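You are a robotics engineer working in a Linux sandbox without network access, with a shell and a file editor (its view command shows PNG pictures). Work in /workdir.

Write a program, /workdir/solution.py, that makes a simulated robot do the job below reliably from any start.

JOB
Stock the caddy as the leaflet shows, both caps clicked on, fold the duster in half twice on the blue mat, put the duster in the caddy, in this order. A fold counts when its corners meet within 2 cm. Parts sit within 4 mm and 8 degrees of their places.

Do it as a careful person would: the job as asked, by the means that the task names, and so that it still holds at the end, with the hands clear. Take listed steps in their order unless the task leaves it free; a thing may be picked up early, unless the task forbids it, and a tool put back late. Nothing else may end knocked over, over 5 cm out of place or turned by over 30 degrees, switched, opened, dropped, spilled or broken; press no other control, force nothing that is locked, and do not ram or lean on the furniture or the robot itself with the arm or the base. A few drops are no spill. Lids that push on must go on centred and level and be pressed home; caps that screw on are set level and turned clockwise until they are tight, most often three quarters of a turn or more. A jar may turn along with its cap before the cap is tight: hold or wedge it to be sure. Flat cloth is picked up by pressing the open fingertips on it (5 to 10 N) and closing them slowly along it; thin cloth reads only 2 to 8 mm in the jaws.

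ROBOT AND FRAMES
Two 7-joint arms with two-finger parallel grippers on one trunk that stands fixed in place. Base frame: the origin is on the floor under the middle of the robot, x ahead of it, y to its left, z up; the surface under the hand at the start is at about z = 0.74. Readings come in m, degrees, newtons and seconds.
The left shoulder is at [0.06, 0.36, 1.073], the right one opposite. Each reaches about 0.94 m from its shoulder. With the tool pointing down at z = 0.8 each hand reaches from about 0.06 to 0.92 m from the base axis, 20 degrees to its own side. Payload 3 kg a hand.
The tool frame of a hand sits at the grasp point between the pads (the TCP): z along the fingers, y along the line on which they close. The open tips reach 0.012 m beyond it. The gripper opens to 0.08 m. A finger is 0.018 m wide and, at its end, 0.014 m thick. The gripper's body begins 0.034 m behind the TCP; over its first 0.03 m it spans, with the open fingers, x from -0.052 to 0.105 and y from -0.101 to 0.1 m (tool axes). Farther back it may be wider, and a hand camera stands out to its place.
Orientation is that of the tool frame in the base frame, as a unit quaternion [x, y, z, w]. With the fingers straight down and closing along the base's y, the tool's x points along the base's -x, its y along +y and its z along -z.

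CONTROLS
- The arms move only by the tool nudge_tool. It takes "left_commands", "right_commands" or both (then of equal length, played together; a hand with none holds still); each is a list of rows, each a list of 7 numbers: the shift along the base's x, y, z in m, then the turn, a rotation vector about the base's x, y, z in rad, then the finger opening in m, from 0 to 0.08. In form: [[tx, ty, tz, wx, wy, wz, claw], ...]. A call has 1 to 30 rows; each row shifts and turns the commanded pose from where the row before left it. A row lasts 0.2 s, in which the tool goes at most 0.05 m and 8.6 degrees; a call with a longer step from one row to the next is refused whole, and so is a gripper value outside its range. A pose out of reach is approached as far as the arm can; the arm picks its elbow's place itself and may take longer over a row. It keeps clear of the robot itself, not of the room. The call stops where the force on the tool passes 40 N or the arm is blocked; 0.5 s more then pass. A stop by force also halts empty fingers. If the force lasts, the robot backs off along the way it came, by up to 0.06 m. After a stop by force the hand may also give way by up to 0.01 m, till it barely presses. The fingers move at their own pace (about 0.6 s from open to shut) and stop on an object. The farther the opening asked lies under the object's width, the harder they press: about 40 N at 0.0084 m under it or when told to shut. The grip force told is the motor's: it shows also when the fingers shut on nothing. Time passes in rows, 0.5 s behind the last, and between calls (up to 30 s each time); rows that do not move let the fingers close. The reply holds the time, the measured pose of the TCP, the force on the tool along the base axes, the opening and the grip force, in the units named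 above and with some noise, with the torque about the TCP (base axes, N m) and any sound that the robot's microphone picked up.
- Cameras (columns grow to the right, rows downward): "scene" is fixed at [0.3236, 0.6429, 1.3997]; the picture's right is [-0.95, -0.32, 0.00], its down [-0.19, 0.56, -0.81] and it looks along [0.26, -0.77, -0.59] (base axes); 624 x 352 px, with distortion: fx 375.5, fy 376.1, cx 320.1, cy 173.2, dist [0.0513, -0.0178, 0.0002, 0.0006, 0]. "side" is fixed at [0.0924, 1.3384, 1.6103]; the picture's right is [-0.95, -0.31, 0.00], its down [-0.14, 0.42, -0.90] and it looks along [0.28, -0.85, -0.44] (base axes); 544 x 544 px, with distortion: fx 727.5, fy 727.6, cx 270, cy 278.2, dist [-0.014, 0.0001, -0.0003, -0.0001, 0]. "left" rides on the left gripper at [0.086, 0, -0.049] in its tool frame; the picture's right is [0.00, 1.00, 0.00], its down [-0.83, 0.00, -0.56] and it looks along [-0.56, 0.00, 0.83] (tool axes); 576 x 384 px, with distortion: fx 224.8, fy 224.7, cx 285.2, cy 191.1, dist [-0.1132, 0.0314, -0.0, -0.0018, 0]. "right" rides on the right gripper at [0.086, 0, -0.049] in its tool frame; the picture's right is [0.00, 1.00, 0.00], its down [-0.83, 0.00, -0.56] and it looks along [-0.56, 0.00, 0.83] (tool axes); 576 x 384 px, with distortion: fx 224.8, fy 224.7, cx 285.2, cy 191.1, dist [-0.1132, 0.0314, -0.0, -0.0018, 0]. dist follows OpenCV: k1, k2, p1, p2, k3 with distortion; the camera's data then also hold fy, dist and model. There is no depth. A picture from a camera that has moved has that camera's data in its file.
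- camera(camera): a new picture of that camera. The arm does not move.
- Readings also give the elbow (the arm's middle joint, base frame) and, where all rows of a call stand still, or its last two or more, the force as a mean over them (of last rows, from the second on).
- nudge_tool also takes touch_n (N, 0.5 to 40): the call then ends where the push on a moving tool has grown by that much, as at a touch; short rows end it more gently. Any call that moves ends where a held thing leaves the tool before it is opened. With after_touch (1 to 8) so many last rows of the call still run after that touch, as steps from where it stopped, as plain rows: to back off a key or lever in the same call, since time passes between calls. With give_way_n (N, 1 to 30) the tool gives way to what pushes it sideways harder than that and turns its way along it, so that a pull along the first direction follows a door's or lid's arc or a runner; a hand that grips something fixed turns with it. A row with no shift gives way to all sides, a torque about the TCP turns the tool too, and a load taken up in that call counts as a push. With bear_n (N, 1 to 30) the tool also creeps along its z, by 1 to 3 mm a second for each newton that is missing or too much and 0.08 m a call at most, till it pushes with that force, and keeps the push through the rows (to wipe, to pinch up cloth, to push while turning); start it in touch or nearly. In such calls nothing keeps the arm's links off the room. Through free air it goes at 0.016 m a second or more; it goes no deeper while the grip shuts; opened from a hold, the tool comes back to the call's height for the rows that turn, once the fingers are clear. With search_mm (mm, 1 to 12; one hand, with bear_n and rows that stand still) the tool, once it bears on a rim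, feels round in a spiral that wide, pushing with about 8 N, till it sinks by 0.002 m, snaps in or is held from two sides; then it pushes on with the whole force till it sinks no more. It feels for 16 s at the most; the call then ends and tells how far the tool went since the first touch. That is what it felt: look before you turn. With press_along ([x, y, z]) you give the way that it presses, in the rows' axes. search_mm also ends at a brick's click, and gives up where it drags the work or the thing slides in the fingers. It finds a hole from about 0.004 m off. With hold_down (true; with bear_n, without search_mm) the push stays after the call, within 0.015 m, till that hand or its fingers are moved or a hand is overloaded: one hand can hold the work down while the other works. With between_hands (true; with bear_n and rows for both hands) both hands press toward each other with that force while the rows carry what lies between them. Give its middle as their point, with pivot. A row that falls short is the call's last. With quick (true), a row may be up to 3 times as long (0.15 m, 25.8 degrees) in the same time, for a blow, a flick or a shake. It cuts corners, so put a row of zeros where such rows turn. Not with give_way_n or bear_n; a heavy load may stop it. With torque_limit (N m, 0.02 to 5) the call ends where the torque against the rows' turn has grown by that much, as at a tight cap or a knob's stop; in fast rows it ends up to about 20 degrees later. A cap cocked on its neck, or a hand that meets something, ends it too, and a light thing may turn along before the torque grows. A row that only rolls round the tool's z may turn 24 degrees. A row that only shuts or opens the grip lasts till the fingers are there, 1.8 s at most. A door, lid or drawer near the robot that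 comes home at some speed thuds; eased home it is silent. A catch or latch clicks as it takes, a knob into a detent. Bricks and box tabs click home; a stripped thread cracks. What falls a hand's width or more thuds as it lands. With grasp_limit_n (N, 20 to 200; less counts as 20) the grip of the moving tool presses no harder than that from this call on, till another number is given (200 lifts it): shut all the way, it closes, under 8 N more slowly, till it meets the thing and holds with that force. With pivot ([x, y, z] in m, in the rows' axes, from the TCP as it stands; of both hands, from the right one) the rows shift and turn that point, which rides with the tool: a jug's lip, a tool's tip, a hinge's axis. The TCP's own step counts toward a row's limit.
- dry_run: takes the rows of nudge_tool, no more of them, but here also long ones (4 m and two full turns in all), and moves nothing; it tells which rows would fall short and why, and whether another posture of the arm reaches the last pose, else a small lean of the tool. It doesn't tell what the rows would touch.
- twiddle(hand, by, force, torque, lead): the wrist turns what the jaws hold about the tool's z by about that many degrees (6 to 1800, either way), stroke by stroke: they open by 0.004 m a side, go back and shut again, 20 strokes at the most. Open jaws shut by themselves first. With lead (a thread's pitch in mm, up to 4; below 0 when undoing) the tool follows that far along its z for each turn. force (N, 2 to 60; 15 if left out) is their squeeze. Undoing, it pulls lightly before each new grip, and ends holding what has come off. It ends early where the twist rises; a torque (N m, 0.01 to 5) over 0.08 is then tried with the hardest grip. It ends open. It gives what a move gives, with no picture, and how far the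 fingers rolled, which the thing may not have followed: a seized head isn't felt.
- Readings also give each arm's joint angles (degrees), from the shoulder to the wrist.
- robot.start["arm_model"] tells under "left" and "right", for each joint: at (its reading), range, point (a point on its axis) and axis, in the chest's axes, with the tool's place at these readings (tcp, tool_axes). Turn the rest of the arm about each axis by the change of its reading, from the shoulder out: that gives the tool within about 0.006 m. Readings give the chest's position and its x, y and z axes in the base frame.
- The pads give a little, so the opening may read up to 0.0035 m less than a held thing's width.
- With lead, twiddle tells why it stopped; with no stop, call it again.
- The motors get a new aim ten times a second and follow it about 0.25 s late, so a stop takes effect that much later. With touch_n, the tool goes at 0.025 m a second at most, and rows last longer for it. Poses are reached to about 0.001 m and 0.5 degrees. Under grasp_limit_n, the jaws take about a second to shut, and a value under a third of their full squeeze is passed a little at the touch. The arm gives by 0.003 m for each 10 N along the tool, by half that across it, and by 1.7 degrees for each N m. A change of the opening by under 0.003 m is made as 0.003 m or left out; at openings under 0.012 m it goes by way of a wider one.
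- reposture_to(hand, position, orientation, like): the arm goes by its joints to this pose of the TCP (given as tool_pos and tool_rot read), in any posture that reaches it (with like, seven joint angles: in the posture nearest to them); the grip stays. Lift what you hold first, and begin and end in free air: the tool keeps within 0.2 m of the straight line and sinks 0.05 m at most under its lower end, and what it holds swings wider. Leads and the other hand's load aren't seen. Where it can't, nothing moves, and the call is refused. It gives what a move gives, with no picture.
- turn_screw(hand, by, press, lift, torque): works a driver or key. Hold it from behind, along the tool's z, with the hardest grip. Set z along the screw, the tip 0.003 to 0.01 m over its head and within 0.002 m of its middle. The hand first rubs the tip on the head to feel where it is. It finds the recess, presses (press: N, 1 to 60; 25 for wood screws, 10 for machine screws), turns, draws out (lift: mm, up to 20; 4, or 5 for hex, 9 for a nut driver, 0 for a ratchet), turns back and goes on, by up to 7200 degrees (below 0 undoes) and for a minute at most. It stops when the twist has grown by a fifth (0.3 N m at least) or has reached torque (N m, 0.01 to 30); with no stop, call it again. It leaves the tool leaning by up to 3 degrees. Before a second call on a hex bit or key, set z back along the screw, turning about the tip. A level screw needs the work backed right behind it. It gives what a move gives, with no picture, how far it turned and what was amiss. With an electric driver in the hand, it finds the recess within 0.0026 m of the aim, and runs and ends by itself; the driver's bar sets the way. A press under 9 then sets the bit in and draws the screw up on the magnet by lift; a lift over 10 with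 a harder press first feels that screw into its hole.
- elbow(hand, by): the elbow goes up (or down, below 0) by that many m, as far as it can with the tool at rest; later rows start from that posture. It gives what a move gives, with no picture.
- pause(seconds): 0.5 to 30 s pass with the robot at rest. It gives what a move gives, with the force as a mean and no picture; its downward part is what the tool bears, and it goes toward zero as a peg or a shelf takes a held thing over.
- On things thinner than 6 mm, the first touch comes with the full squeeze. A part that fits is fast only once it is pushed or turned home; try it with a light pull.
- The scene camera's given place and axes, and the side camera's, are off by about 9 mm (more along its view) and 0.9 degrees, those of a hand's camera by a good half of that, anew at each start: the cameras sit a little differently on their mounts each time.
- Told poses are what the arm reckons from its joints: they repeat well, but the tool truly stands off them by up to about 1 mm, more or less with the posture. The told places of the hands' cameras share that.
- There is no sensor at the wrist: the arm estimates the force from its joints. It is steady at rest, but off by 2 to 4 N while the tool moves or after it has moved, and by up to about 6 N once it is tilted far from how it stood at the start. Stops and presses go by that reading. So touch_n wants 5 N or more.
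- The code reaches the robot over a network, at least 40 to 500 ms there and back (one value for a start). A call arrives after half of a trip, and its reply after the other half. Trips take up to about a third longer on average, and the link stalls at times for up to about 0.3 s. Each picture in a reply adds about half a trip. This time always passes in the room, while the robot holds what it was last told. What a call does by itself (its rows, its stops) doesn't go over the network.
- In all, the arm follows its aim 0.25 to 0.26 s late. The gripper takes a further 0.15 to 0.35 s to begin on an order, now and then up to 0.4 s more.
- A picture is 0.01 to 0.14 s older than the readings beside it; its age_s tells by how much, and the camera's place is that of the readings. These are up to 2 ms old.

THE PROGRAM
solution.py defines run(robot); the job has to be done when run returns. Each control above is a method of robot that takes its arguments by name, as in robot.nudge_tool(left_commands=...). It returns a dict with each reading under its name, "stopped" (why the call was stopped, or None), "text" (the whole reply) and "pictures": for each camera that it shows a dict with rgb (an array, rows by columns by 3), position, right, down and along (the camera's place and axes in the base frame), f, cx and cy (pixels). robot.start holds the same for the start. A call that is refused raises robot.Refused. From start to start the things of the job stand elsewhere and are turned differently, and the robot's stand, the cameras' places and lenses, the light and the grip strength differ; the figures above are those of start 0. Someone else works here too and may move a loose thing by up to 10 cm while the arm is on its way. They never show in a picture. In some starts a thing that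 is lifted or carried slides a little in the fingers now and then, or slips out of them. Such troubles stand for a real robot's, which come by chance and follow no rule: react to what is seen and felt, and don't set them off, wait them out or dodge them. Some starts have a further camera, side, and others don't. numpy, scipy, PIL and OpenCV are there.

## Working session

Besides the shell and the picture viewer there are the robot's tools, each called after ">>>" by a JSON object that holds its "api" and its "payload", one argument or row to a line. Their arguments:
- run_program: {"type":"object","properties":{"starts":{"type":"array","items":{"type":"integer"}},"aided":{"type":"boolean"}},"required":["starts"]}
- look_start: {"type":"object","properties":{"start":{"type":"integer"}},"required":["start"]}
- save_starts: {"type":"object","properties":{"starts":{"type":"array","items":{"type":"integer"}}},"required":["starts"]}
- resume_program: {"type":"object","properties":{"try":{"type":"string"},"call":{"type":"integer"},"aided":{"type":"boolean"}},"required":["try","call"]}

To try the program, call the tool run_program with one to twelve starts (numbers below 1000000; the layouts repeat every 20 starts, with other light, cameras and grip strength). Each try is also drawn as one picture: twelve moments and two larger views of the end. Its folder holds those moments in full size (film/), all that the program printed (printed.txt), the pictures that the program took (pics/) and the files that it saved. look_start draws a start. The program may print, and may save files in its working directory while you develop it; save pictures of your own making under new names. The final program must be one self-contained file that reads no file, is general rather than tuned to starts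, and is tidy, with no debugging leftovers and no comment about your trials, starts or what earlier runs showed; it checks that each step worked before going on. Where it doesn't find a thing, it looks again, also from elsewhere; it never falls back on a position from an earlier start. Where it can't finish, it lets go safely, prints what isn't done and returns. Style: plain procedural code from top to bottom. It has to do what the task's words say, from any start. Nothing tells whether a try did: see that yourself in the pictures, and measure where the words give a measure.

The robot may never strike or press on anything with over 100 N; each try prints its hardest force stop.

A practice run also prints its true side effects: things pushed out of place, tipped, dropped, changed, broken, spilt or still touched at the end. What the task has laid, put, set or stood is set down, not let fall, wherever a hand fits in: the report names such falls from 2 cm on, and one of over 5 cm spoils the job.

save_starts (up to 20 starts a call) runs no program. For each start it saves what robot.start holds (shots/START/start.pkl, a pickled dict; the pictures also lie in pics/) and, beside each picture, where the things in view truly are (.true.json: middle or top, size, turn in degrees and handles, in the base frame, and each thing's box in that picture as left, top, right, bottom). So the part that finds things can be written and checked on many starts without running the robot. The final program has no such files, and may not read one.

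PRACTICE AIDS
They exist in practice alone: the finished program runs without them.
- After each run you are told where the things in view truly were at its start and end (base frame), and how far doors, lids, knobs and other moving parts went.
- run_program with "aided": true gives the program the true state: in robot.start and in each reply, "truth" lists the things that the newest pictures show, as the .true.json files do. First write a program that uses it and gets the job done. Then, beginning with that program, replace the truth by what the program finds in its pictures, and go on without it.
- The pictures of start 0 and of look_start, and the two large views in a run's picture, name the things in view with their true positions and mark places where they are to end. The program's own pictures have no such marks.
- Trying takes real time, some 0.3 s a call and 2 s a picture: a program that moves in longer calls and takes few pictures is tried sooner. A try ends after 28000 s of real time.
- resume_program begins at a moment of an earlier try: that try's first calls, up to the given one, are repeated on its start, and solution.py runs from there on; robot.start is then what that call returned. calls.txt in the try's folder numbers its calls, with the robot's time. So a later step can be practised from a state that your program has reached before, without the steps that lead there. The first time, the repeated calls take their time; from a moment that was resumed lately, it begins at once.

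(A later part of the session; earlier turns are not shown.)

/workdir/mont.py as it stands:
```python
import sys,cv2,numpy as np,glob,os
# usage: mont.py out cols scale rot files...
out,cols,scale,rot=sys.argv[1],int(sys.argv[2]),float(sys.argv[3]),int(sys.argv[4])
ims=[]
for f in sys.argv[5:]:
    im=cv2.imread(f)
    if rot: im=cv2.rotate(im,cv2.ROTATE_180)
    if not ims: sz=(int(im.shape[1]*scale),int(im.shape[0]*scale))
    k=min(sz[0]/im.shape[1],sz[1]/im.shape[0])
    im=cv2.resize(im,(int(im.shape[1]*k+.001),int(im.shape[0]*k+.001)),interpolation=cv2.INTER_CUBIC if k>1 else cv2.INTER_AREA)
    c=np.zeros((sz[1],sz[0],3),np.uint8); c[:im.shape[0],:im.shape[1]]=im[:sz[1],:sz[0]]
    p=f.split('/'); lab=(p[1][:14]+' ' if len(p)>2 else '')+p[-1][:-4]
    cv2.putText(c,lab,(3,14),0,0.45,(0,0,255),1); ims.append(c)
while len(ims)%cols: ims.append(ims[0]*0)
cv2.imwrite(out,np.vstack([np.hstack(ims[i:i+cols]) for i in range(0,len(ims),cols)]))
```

View /workdir/v/a.png

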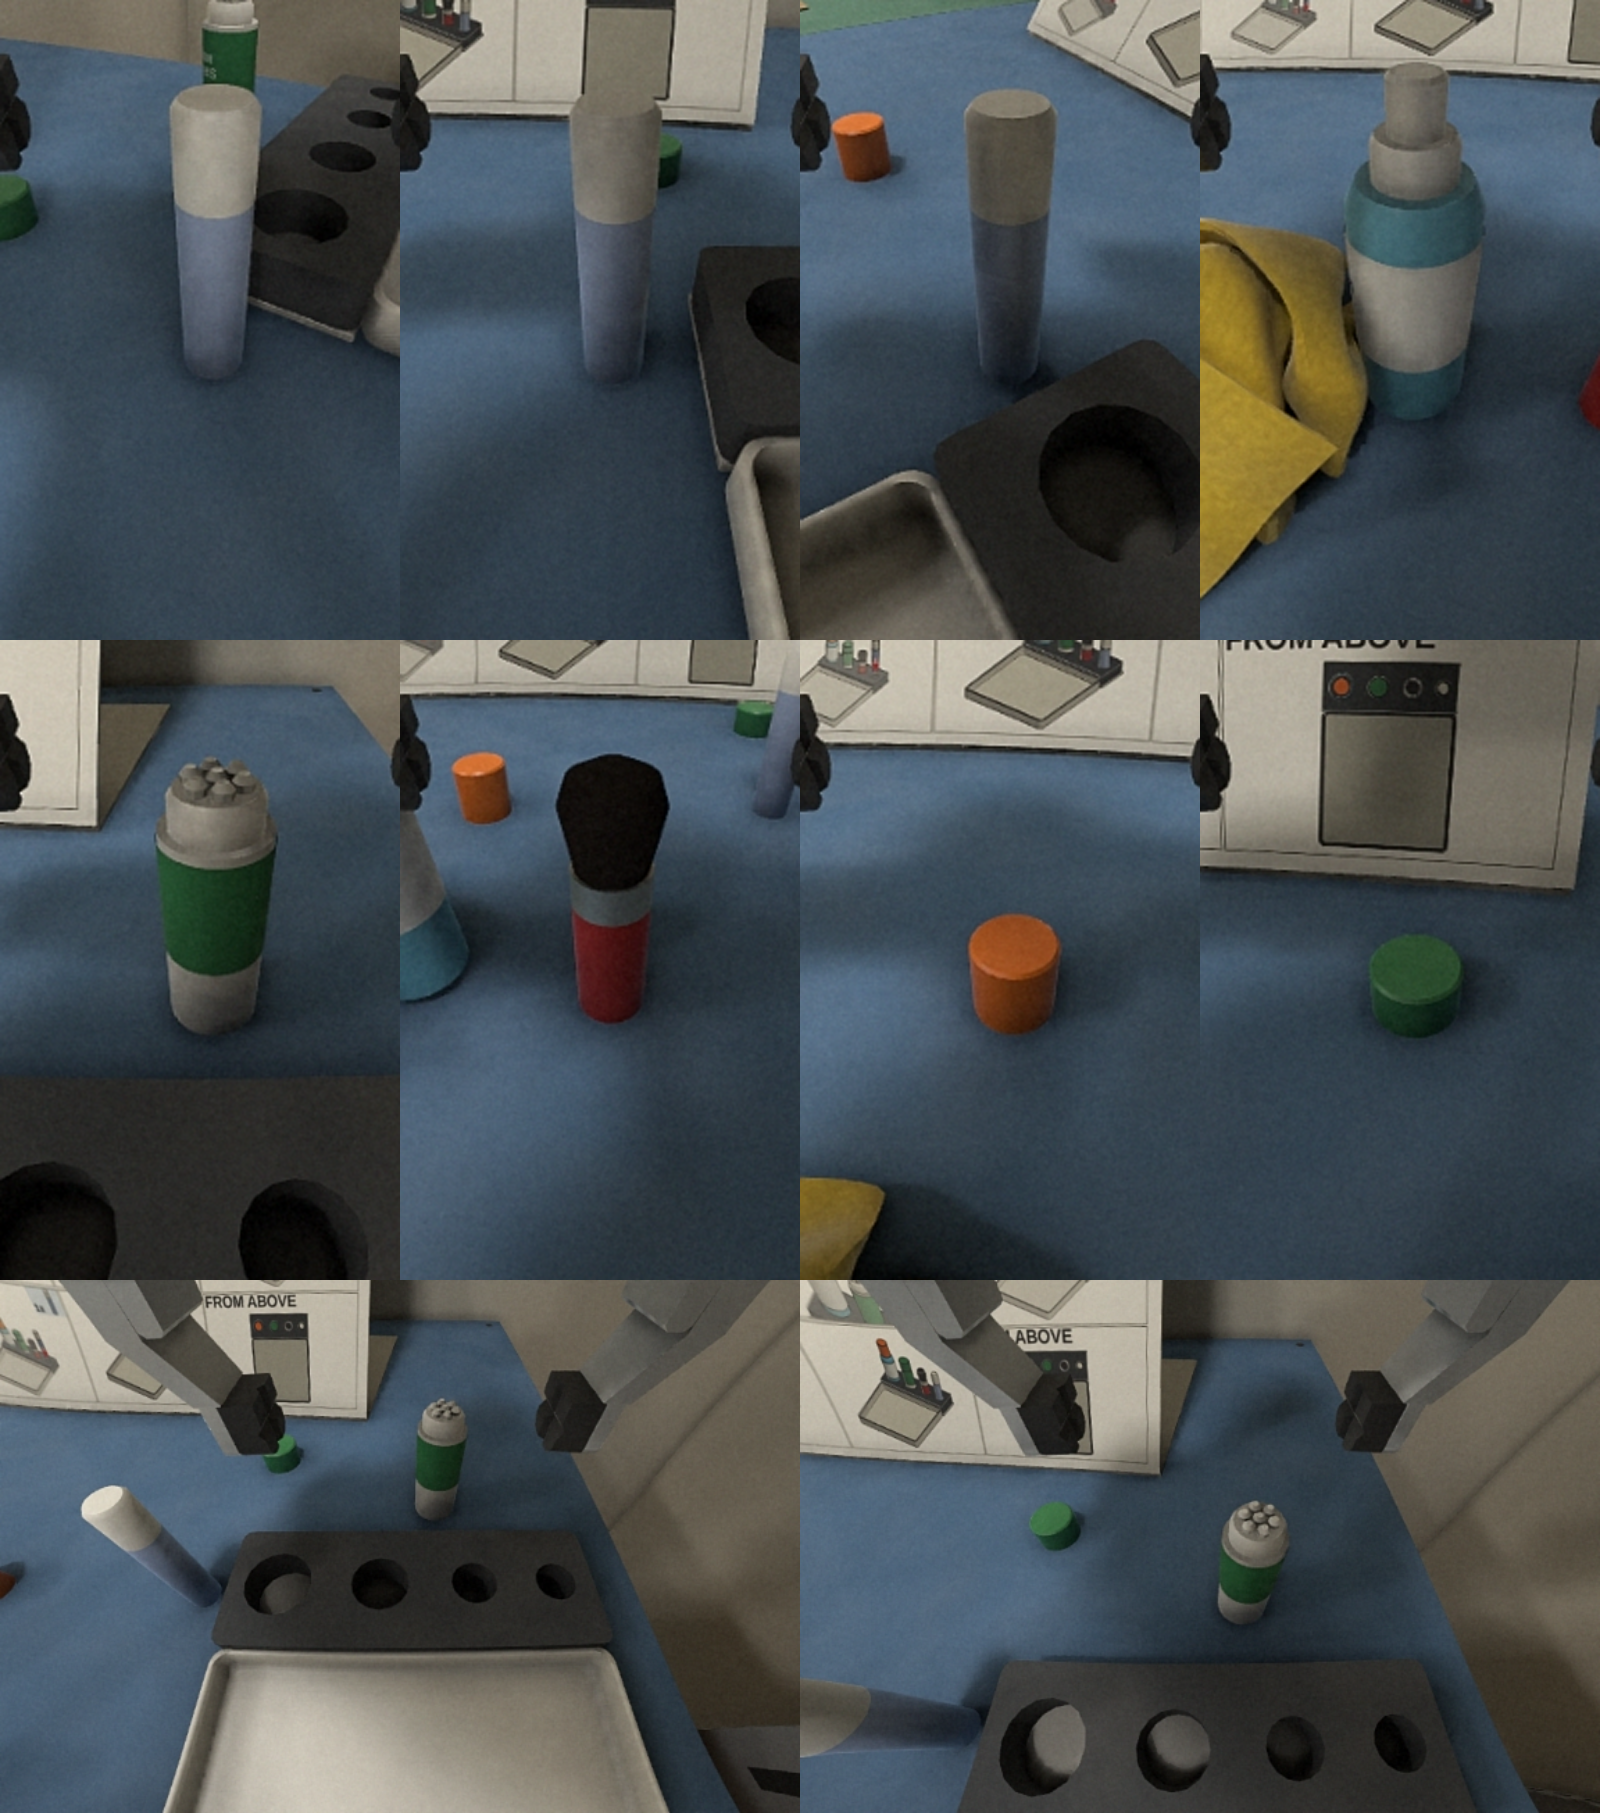

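View /workdir/runs/003_start19/film.png

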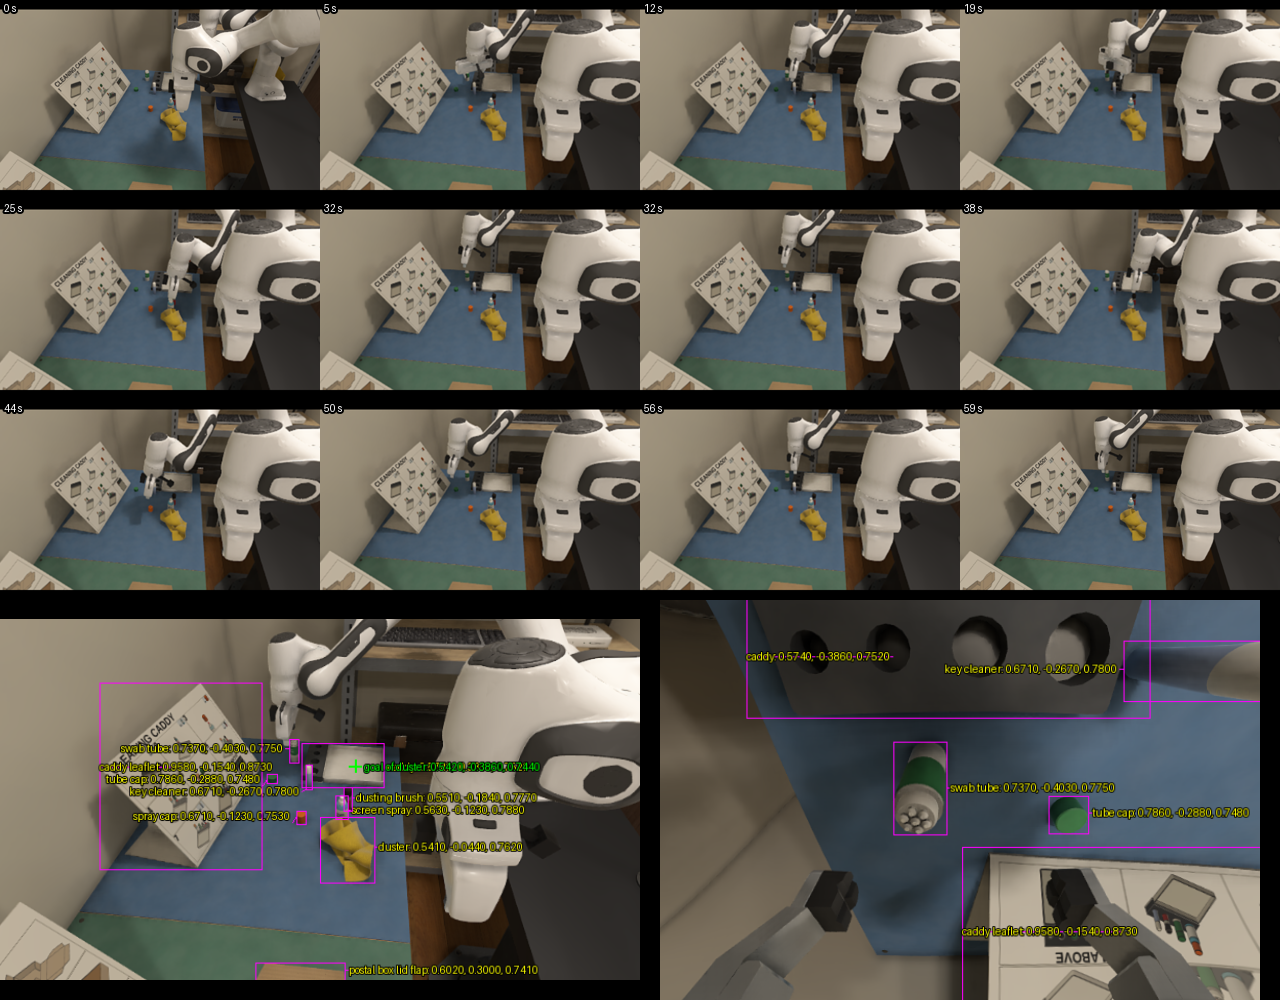

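```bash
cd /workdir; cat > dev.py <<'E'
import json,cv2,numpy as np,glob
def load(f):
    f=f.replace('.png','')
    p=json.load(open(f+'.json'))
    for k in ('position','right','down','along','dist'): p[k]=np.array(p[k],float)
    p['rgb']=cv2.imread(f+'.png')[:,:,::-1].copy()
    return p
def K(p): return np.array([[p['f'],0,p['cx']],[0,p['fy'],p['cy']],[0,0,1]])
def proj(p,X):
    X=np.asarray(X,float); A=np.array([p['right'],p['down'],p['along']])
    c=(X-p['position'])@A.T; x=c[...,0]/c[...,2]; y=c[...,1]/c[...,2]; r=x*x+y*y
    k1,k2,p1,p2,k3=p['dist']; g=1+k1*r+k2*r*r+k3*r**3
    return np.stack([p['f']*(x*g+2*p1*x*y+p2*(r+2*x*x))+p['cx'],p['fy']*(y*g+p1*(r+2*y*y)+2*p2*x*y)+p['cy']],-1)
def ortho(p,c,z,half,res):
    t=np.arange(-half,half,res)
    X=np.stack(np.broadcast_arrays(c[0]-t[:,None],c[1]-t[None,:],z),-1)
    uv=proj(p,X).astype(np.float32)
    return cv2.remap(p['rgb'],uv[...,0],uv[...,1],cv2.INTER_CUBIC)
E
python3 - <<'E'
from dev import *
fs=sorted(glob.glob('runs/003_start19/pics/*_right.png'))[1:]
o=[]
for f in fs[8:10]:
    p=load(f); im=ortho(p,(0.666,-0.386),0.764,0.11,0.0002)[300:800]
    im=(255*(im/255.)**0.6).astype(np.uint8)
    for k in range(0,1100,50):
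        cv2.line(im,(k,0),(k,8),(255,0,0)); cv2.line(im,(0,k),(8,k),(255,0,0))
    o.append(im)
cv2.imwrite('v/a.png',np.vstack(o)[:,:,::-1])
E
```

```text
(no output)
```

View /workdir/v/a.png

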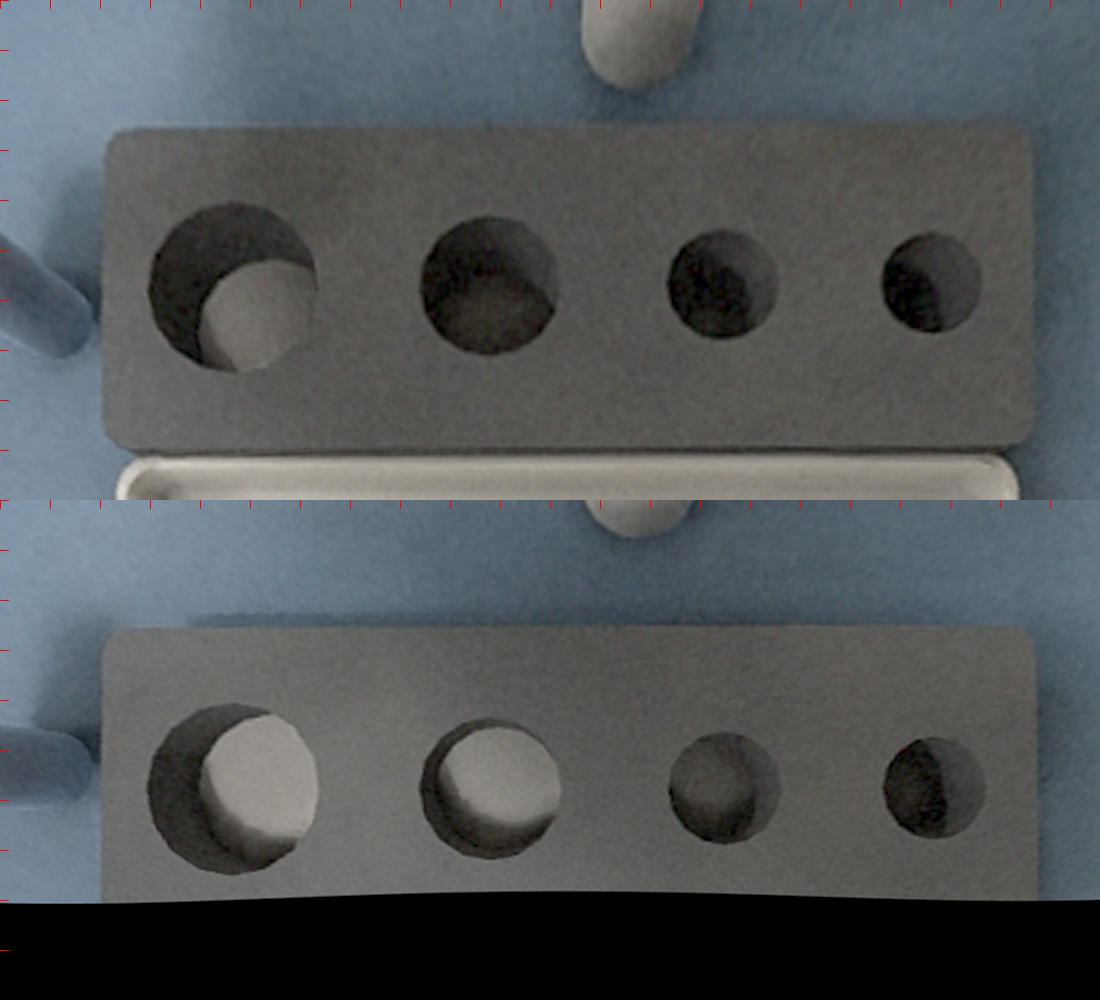

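```bash
cd /workdir; cat > solution.py <<'E'
import numpy as np
from scipy.spatial.transform import Rotation as R

DOWN = R.from_quat([0, 1, 0, 0])
def E(a,d): return R.from_euler(a,d,degrees=True)
def go(robot, st, hand, pos, rot, claw=0.08):
    p = np.array(st[hand+'_tool_pos']); r = R.from_quat(st[hand+'_tool_rot'])
    d = np.array(pos)-p; w = (rot*r.inv()).as_rotvec()
    n = int(max(np.linalg.norm(d)/0.04, np.linalg.norm(w)/0.13))+1
    rows = [list(d/n)+list(w/n)+[claw]]*n
    return robot.nudge_tool(**{hand+'_commands': rows})

def run(robot):
    st = robot.start
    st = go(robot, st, 'left', [0.5,0.25,1.0], DOWN)
    st = go(robot, st, 'right', [0.55,-0.15,1.0], DOWN)
    print(st['right_tool_pos'],st['right_tool_rot'])
    for k in range(3):
        st = robot.nudge_tool(right_commands=[[0]*6+[0.08]]*2); print(st['right_tool_pos'],st['right_tool_rot'],st['clock'])
    for k in range(4):
        st = robot.nudge_tool(right_commands=[[0.0003,0,0,0,0,0,0.08]]); print(st['right_tool_pos'],st['right_tool_rot'])
    for k in range(4):
        st = go(robot, st, 'right', [0.55,-0.15,1.0], DOWN); print(st['right_tool_pos'],st['right_tool_rot'])
    print([k for k in st])
    st = go(robot, st, 'left', [0.53,0.10,1.08], E('z',-90)*E('y',-50)*DOWN)
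    print(st['left_tool_pos'],st['stopped'])
    robot.camera(camera='left')
    st = go(robot, st, 'right', [0.55,-0.15,1.0], E('z',90)*DOWN,0.04)
    robot.camera(camera='left'); print(st['right_joint angles'])
    st = go(robot, st, 'right', [0.55,-0.15,1.0], DOWN,0.04)
    st = go(robot, st, 'right', [0.55,-0.15,1.0], E('z',-90)*DOWN,0.0)
    robot.camera(camera='left'); print(st['right_joint angles'])
    robot.camera(camera='right')
    st = go(robot, st, 'right', [0.7,-0.3,1.0], E('z',-90)*E('y',-20)*DOWN,0.08)
    robot.camera(camera='right')
    st = go(robot, st, 'right', [0.5,-0.3,1.0], E('z',-90)*E('y',-20)*DOWN,0.08)
    robot.camera(camera='right')
    r=robot.dry_run(right_commands=[[0.6,0,-0.2,0,0,0,0.08]]); print(r)
    r=robot.dry_run(right_commands=[[0.1,0,-0.1,0,0,0,0.08]]); print(r)
E
```

```text
(no output)
```

>>> {"api": "run_program", "payload": {
  "starts": [3]
}}

```text
start 3: the program ran to its end; ended at 36 s after 27 calls; force stops 0; side effects: none; picture: runs/004_start3/film.png
truly, at the start (base frame, m): screen spray middle [0.723, -0.2, 0.788], turned -55.0 degrees; swab tube middle [0.868, -0.382, 0.775], turned -39.0 degrees; dusting brush middle [0.623, -0.211, 0.777], turned -85.0 degrees; key cleaner middle [0.758, -0.328, 0.78], turned -106.0 degrees; spray cap middle [0.605, -0.152, 0.753], turned 168.0 degrees; tube cap middle [0.56, -0.218, 0.748], turned -87.0 degrees; duster middle [0.589, 0.047, 0.76], its own corners [[0.56, 0.029, 0.741], [0.615, -0.031, 0.741], [0.54, -0.002, 0.757], [0.647, 0.125, 0.748]], 23% lying open; blue mat top [0.747, -0.157, 0.74], turned -90.0 degrees; caddy top [0.542, -0.386, 0.744], turned -90.0 degrees; caddy middle [0.574, -0.386, 0.752], turned -90.0 degrees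; postal box lid flap middle [0.602, 0.3, 0.741], turned to 0.0 degrees (shut 90.0, open 0.0); keyboard middle [0.29, -0.708, 1.044], turned -180.0 degrees; postal box lid middle [0.602, 0.397, 0.741], turned to 0.0 degrees (shut 90.0, open 0.0); postal box right lid wing middle [0.49, 0.394, 0.741], turned to 0.0 degrees (shut 90.0, open 0.0); postal box left lid wing middle [0.714, 0.394, 0.741], turned to 0.0 degrees (shut 90.0, open 0.0)
truly, at the end (base frame, m): screen spray middle [0.723, -0.2, 0.788], turned -55.0 degrees; swab tube middle [0.868, -0.382, 0.775], turned -39.0 degrees; dusting brush middle [0.623, -0.211, 0.777], turned -85.0 degrees; key cleaner middle [0.758, -0.328, 0.78], turned -106.0 degrees; spray cap middle [0.605, -0.152, 0.753], turned 168.0 degrees; tube cap middle [0.56, -0.218, 0.748], turned -87.0 degrees; duster middle [0.589, 0.047, 0.76], its own corners [[0.56, 0.029, 0.741], [0.615, -0.031, 0.741], [0.54, -0.002, 0.757], [0.647, 0.125, 0.748]], 23% lying open; blue mat top [0.747, -0.157, 0.74], turned -90.0 degrees; caddy top [0.542, -0.386, 0.744], turned -90.0 degrees; caddy middle [0.574, -0.386, 0.752], turned -90.0 degrees; postal box lid flap middle [0.602, 0.3, 0.741], turned to 0.0 degrees (shut 90.0, open 0.0); postal box right lid wing middle [0.49, 0.394, 0.741], turned to 0.0 degrees (shut 90.0, open 0.0)
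truly, parts that move: postal box lid flap turns from 90 (shut) to 0 (open) degrees: 0 at the start, 0 to 0 on the way, 0 at the end; postal box lid turns from 90 (shut) to 0 (open) degrees: 0 at the start, 0 to 0 on the way, 0 at the end; postal box right lid wing turns from 90 (shut) to 0 (open) degrees: 0 at the start, 0 to 0 on the way, 0 at the end; postal box left lid wing turns from 90 (shut) to 0 (open) degrees: 0 at the start, 0 to 0 on the way, 0 at the end; postal box right back ear turns from 90 (shut) to 0 (open) degrees: 0 at the start, 0 to 0 on the way, 0 at the end; postal box back wall turns from 90 (shut) to 0 (open) degrees: -0 at the start, -0 to -0 on the way, -0 at the end
[0.5501, -0.1507, 1.0006] [0.0, 1.0, 0.0, 0.0]
[0.5504, -0.1496, 0.9998] [0.0, 1.0, 0.0, 0.0] 6.1
[0.5504, -0.1496, 0.9998] [0.0, 1.0, 0.0, 0.0] 7.3
[0.5504, -0.1496, 0.9998] [0.0, 1.0, 0.0, 0.0] 8.4
[0.5504, -0.1496, 0.9998] [0.0, 1.0, 0.0, 0.0]
[0.5514, -0.1498, 0.9995] [0.0, 1.0, 0.0, 0.0]
[0.5512, -0.1497, 0.9994] [0.0, 1.0, 0.0, 0.0]
[0.5513, -0.1498, 0.9994] [0.0, 1.0, 0.0, 0.0]
[0.5504, -0.1496, 1.0004] [0.0, 1.0, 0.0, 0.0]
[0.5501, -0.1507, 1.0007] [0.0, 1.0, 0.0, 0.0]
[0.5503, -0.1496, 0.9998] [0.0, 1.0, 0.0, 0.0]
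[0.5501, -0.1506, 0.9994] [0.0, 1.0, 0.0, 0.0]
['stopped', 'text', 'clock', 'left_tool_pos', 'left_tool_rot', 'left_wrist_force', 'left_ft_torque', 'left_gripper_width', 'left_gripper_force', 'left_joint angles', 'left_elbow', 'right_tool_pos', 'right_tool_rot', 'right_wrist_force', 'right_ft_torque', 'right_gripper_width', 'right_gripper_force', 'right_joint angles', 'right_elbow', "right joints allow a turn about the tool's z of", 'chest position', 'chest axes', 'pictures']
[0.5307, 0.1001, 1.08] None
[8.9, 2.6, 14.3, 126.5, -0.9, 51.1, -66.4]
[12.8, 2.4, 10.6, 126.8, -0.9, 51.0, 114.1]
{'stopped': None, 'text': 'right hand would fall short: row 1 (row 1: the arm is stretched; short by 0.255 m and 0.0 degrees; no clear posture reaches the last pose from here)', 'right hand would fall short': 'row 1 (row 1: the arm is stretched; short by 0.255 m and 0.0 degrees; no clear posture reaches the last pose from here)', 'pictures': {}}
{'stopped': None, 'text': 'every row is in reach', 'every row is in reach': '', 'pictures': {}}
```

```bash
cd /workdir; python3 mont.py v/a.png 2 1.4 1 $(ls runs/004_start3/pics/*.png | grep -v /000_)
```

```text
(no output)
```

View /workdir/v/a.png

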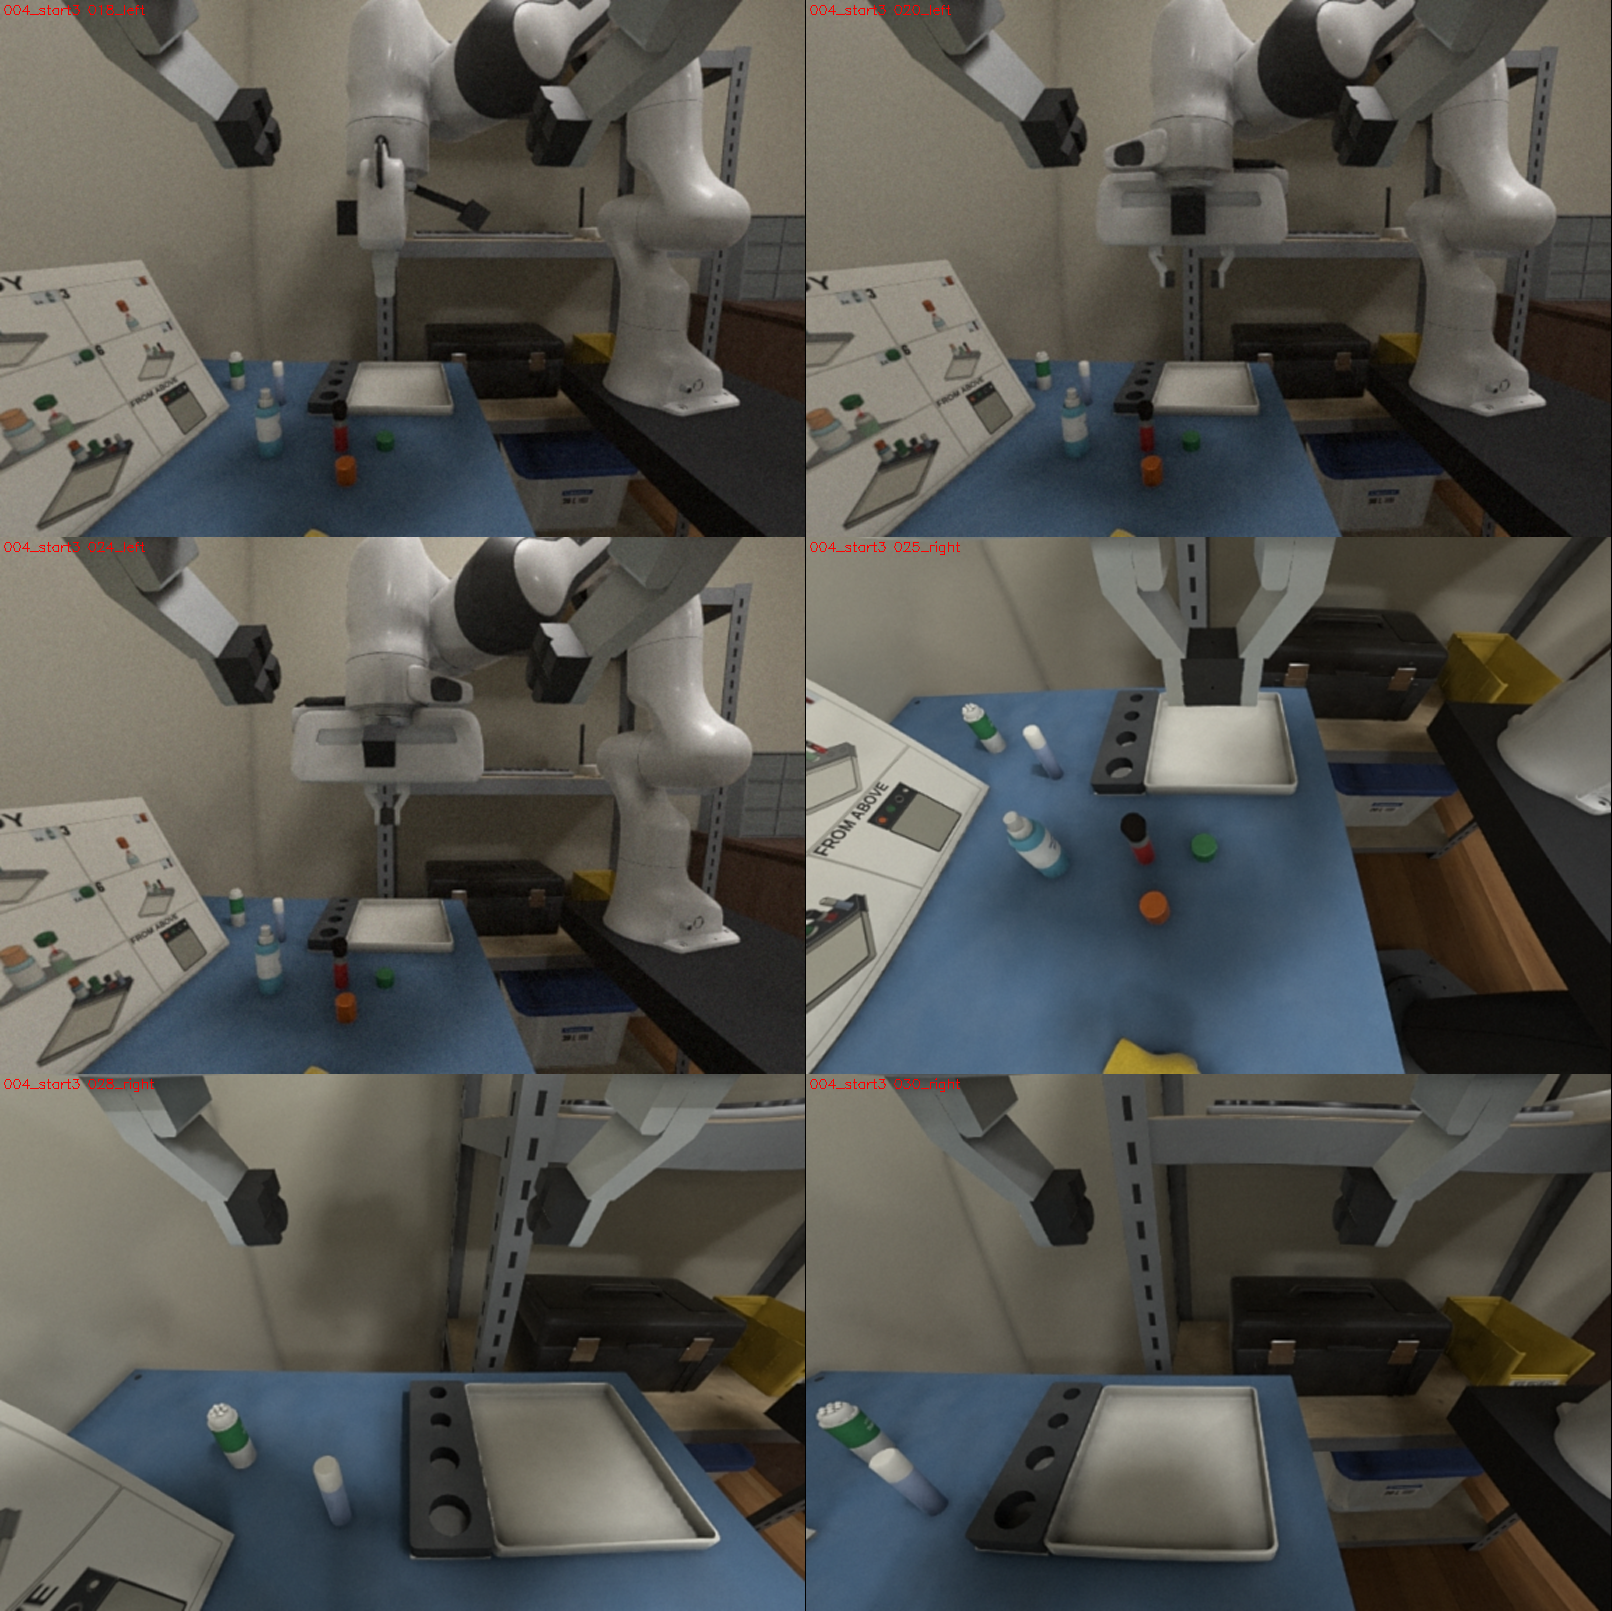

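```bash
cd /workdir; cat > prof.py <<'E'
from dev import *
fs=sorted(glob.glob('runs/003_start19/pics/*_right.png'))[1:]
items=[(1,(0.671,-0.267),[(0,7.5),(2,9),(56,9),(78,9),(80,7.5)]),
(3,(0.563,-0.121),[(0,14.5),(2,16),(22,16),(55,16),(66,16),(73,10),(82,10),(82,6.5),(96,6.5)]),
(4,(0.737,-0.403),[(0,11.5),(2,13),(24,13),(56,13),(58,13),(58,10.5),(68,10.5),(71,8)]),
(5,(0.551,-0.184),[(0,9),(2,10),(35,10),(45,10),(68,12),(75,8)]),
(6,(0.671,-0.123),[(0,12.5),(25,12.5),(26,11.5)]),
(7,(0.786,-0.288),[(0,13.5),(16,13.5),(17,12.5)])]
o=[]
for k,c,pr in items:
    p=load(fs[k]); im=cv2.resize(p['rgb'],None,fx=4,fy=4,interpolation=cv2.INTER_CUBIC)
    im=(255*(im/255.)**0.7).astype(np.uint8)
    a=np.linspace(0,2*np.pi,40)
    for z,r in pr:
        X=np.c_[c[0]+r/1e3*np.cos(a),c[1]+r/1e3*np.sin(a),0*a+0.74+z/1e3]+[0.0006,-0.0034,0.0018]
        for u in (proj(p,X)+.5)*4: cv2.circle(im,tuple(u.astype(int)),1,(255,255,0),-1)
    o.append(cv2.rotate(im,cv2.ROTATE_180)[260:1040,1040:1340])
cv2.imwrite('v/a.png',np.hstack(o)[:,:,::-1])
E
python3 prof.py
```

```text
(no output)
```

View /workdir/v/a.png

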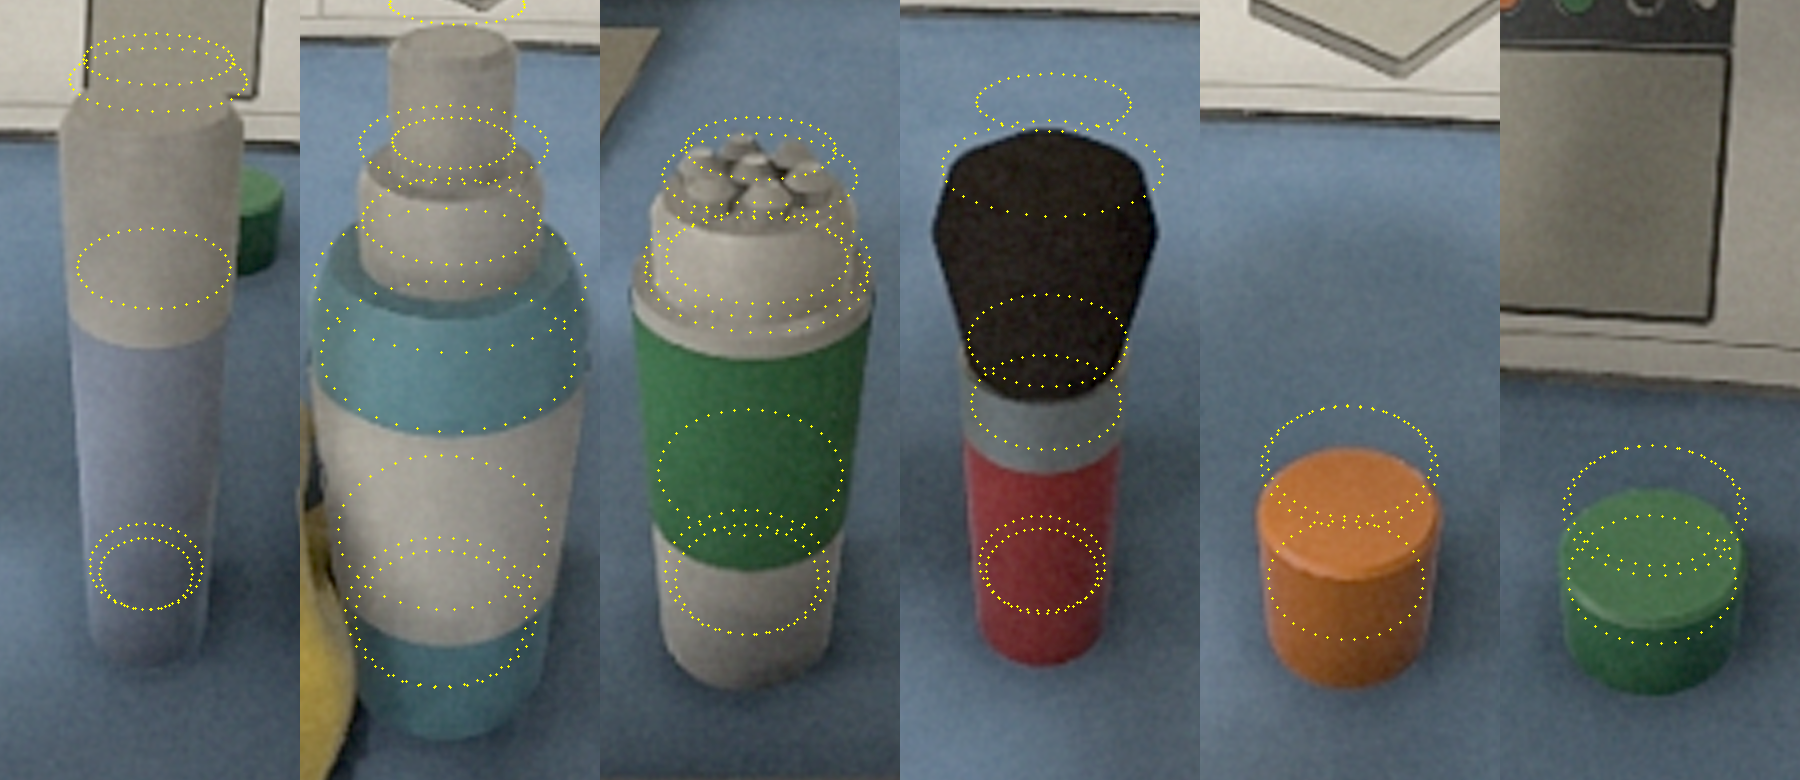

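```bash
cd /workdir; sed -i 's/\[0.0006,-0.0034,0.0018\]/[-0.0078,-0.0030,0.0012]/; s/(22,16),(55,16),(66,16),(73,10),(82,10),(82,6.5),(96,6.5)/(22,16),(52,16),(64,16),(70,13),(70,10),(81,10),(81,6.5),(96,6.5)/; s/(24,13),(56,13),(58,13),(58,10.5),(68,10.5)/(24,13),(54,13),(58,13),(58,11.5),(68,11.5)/; s/(35,10),(45,10),(68,12)/(38,10),(48,10),(68,12)/' prof.py; python3 prof.py
```

```text
(no output)
```

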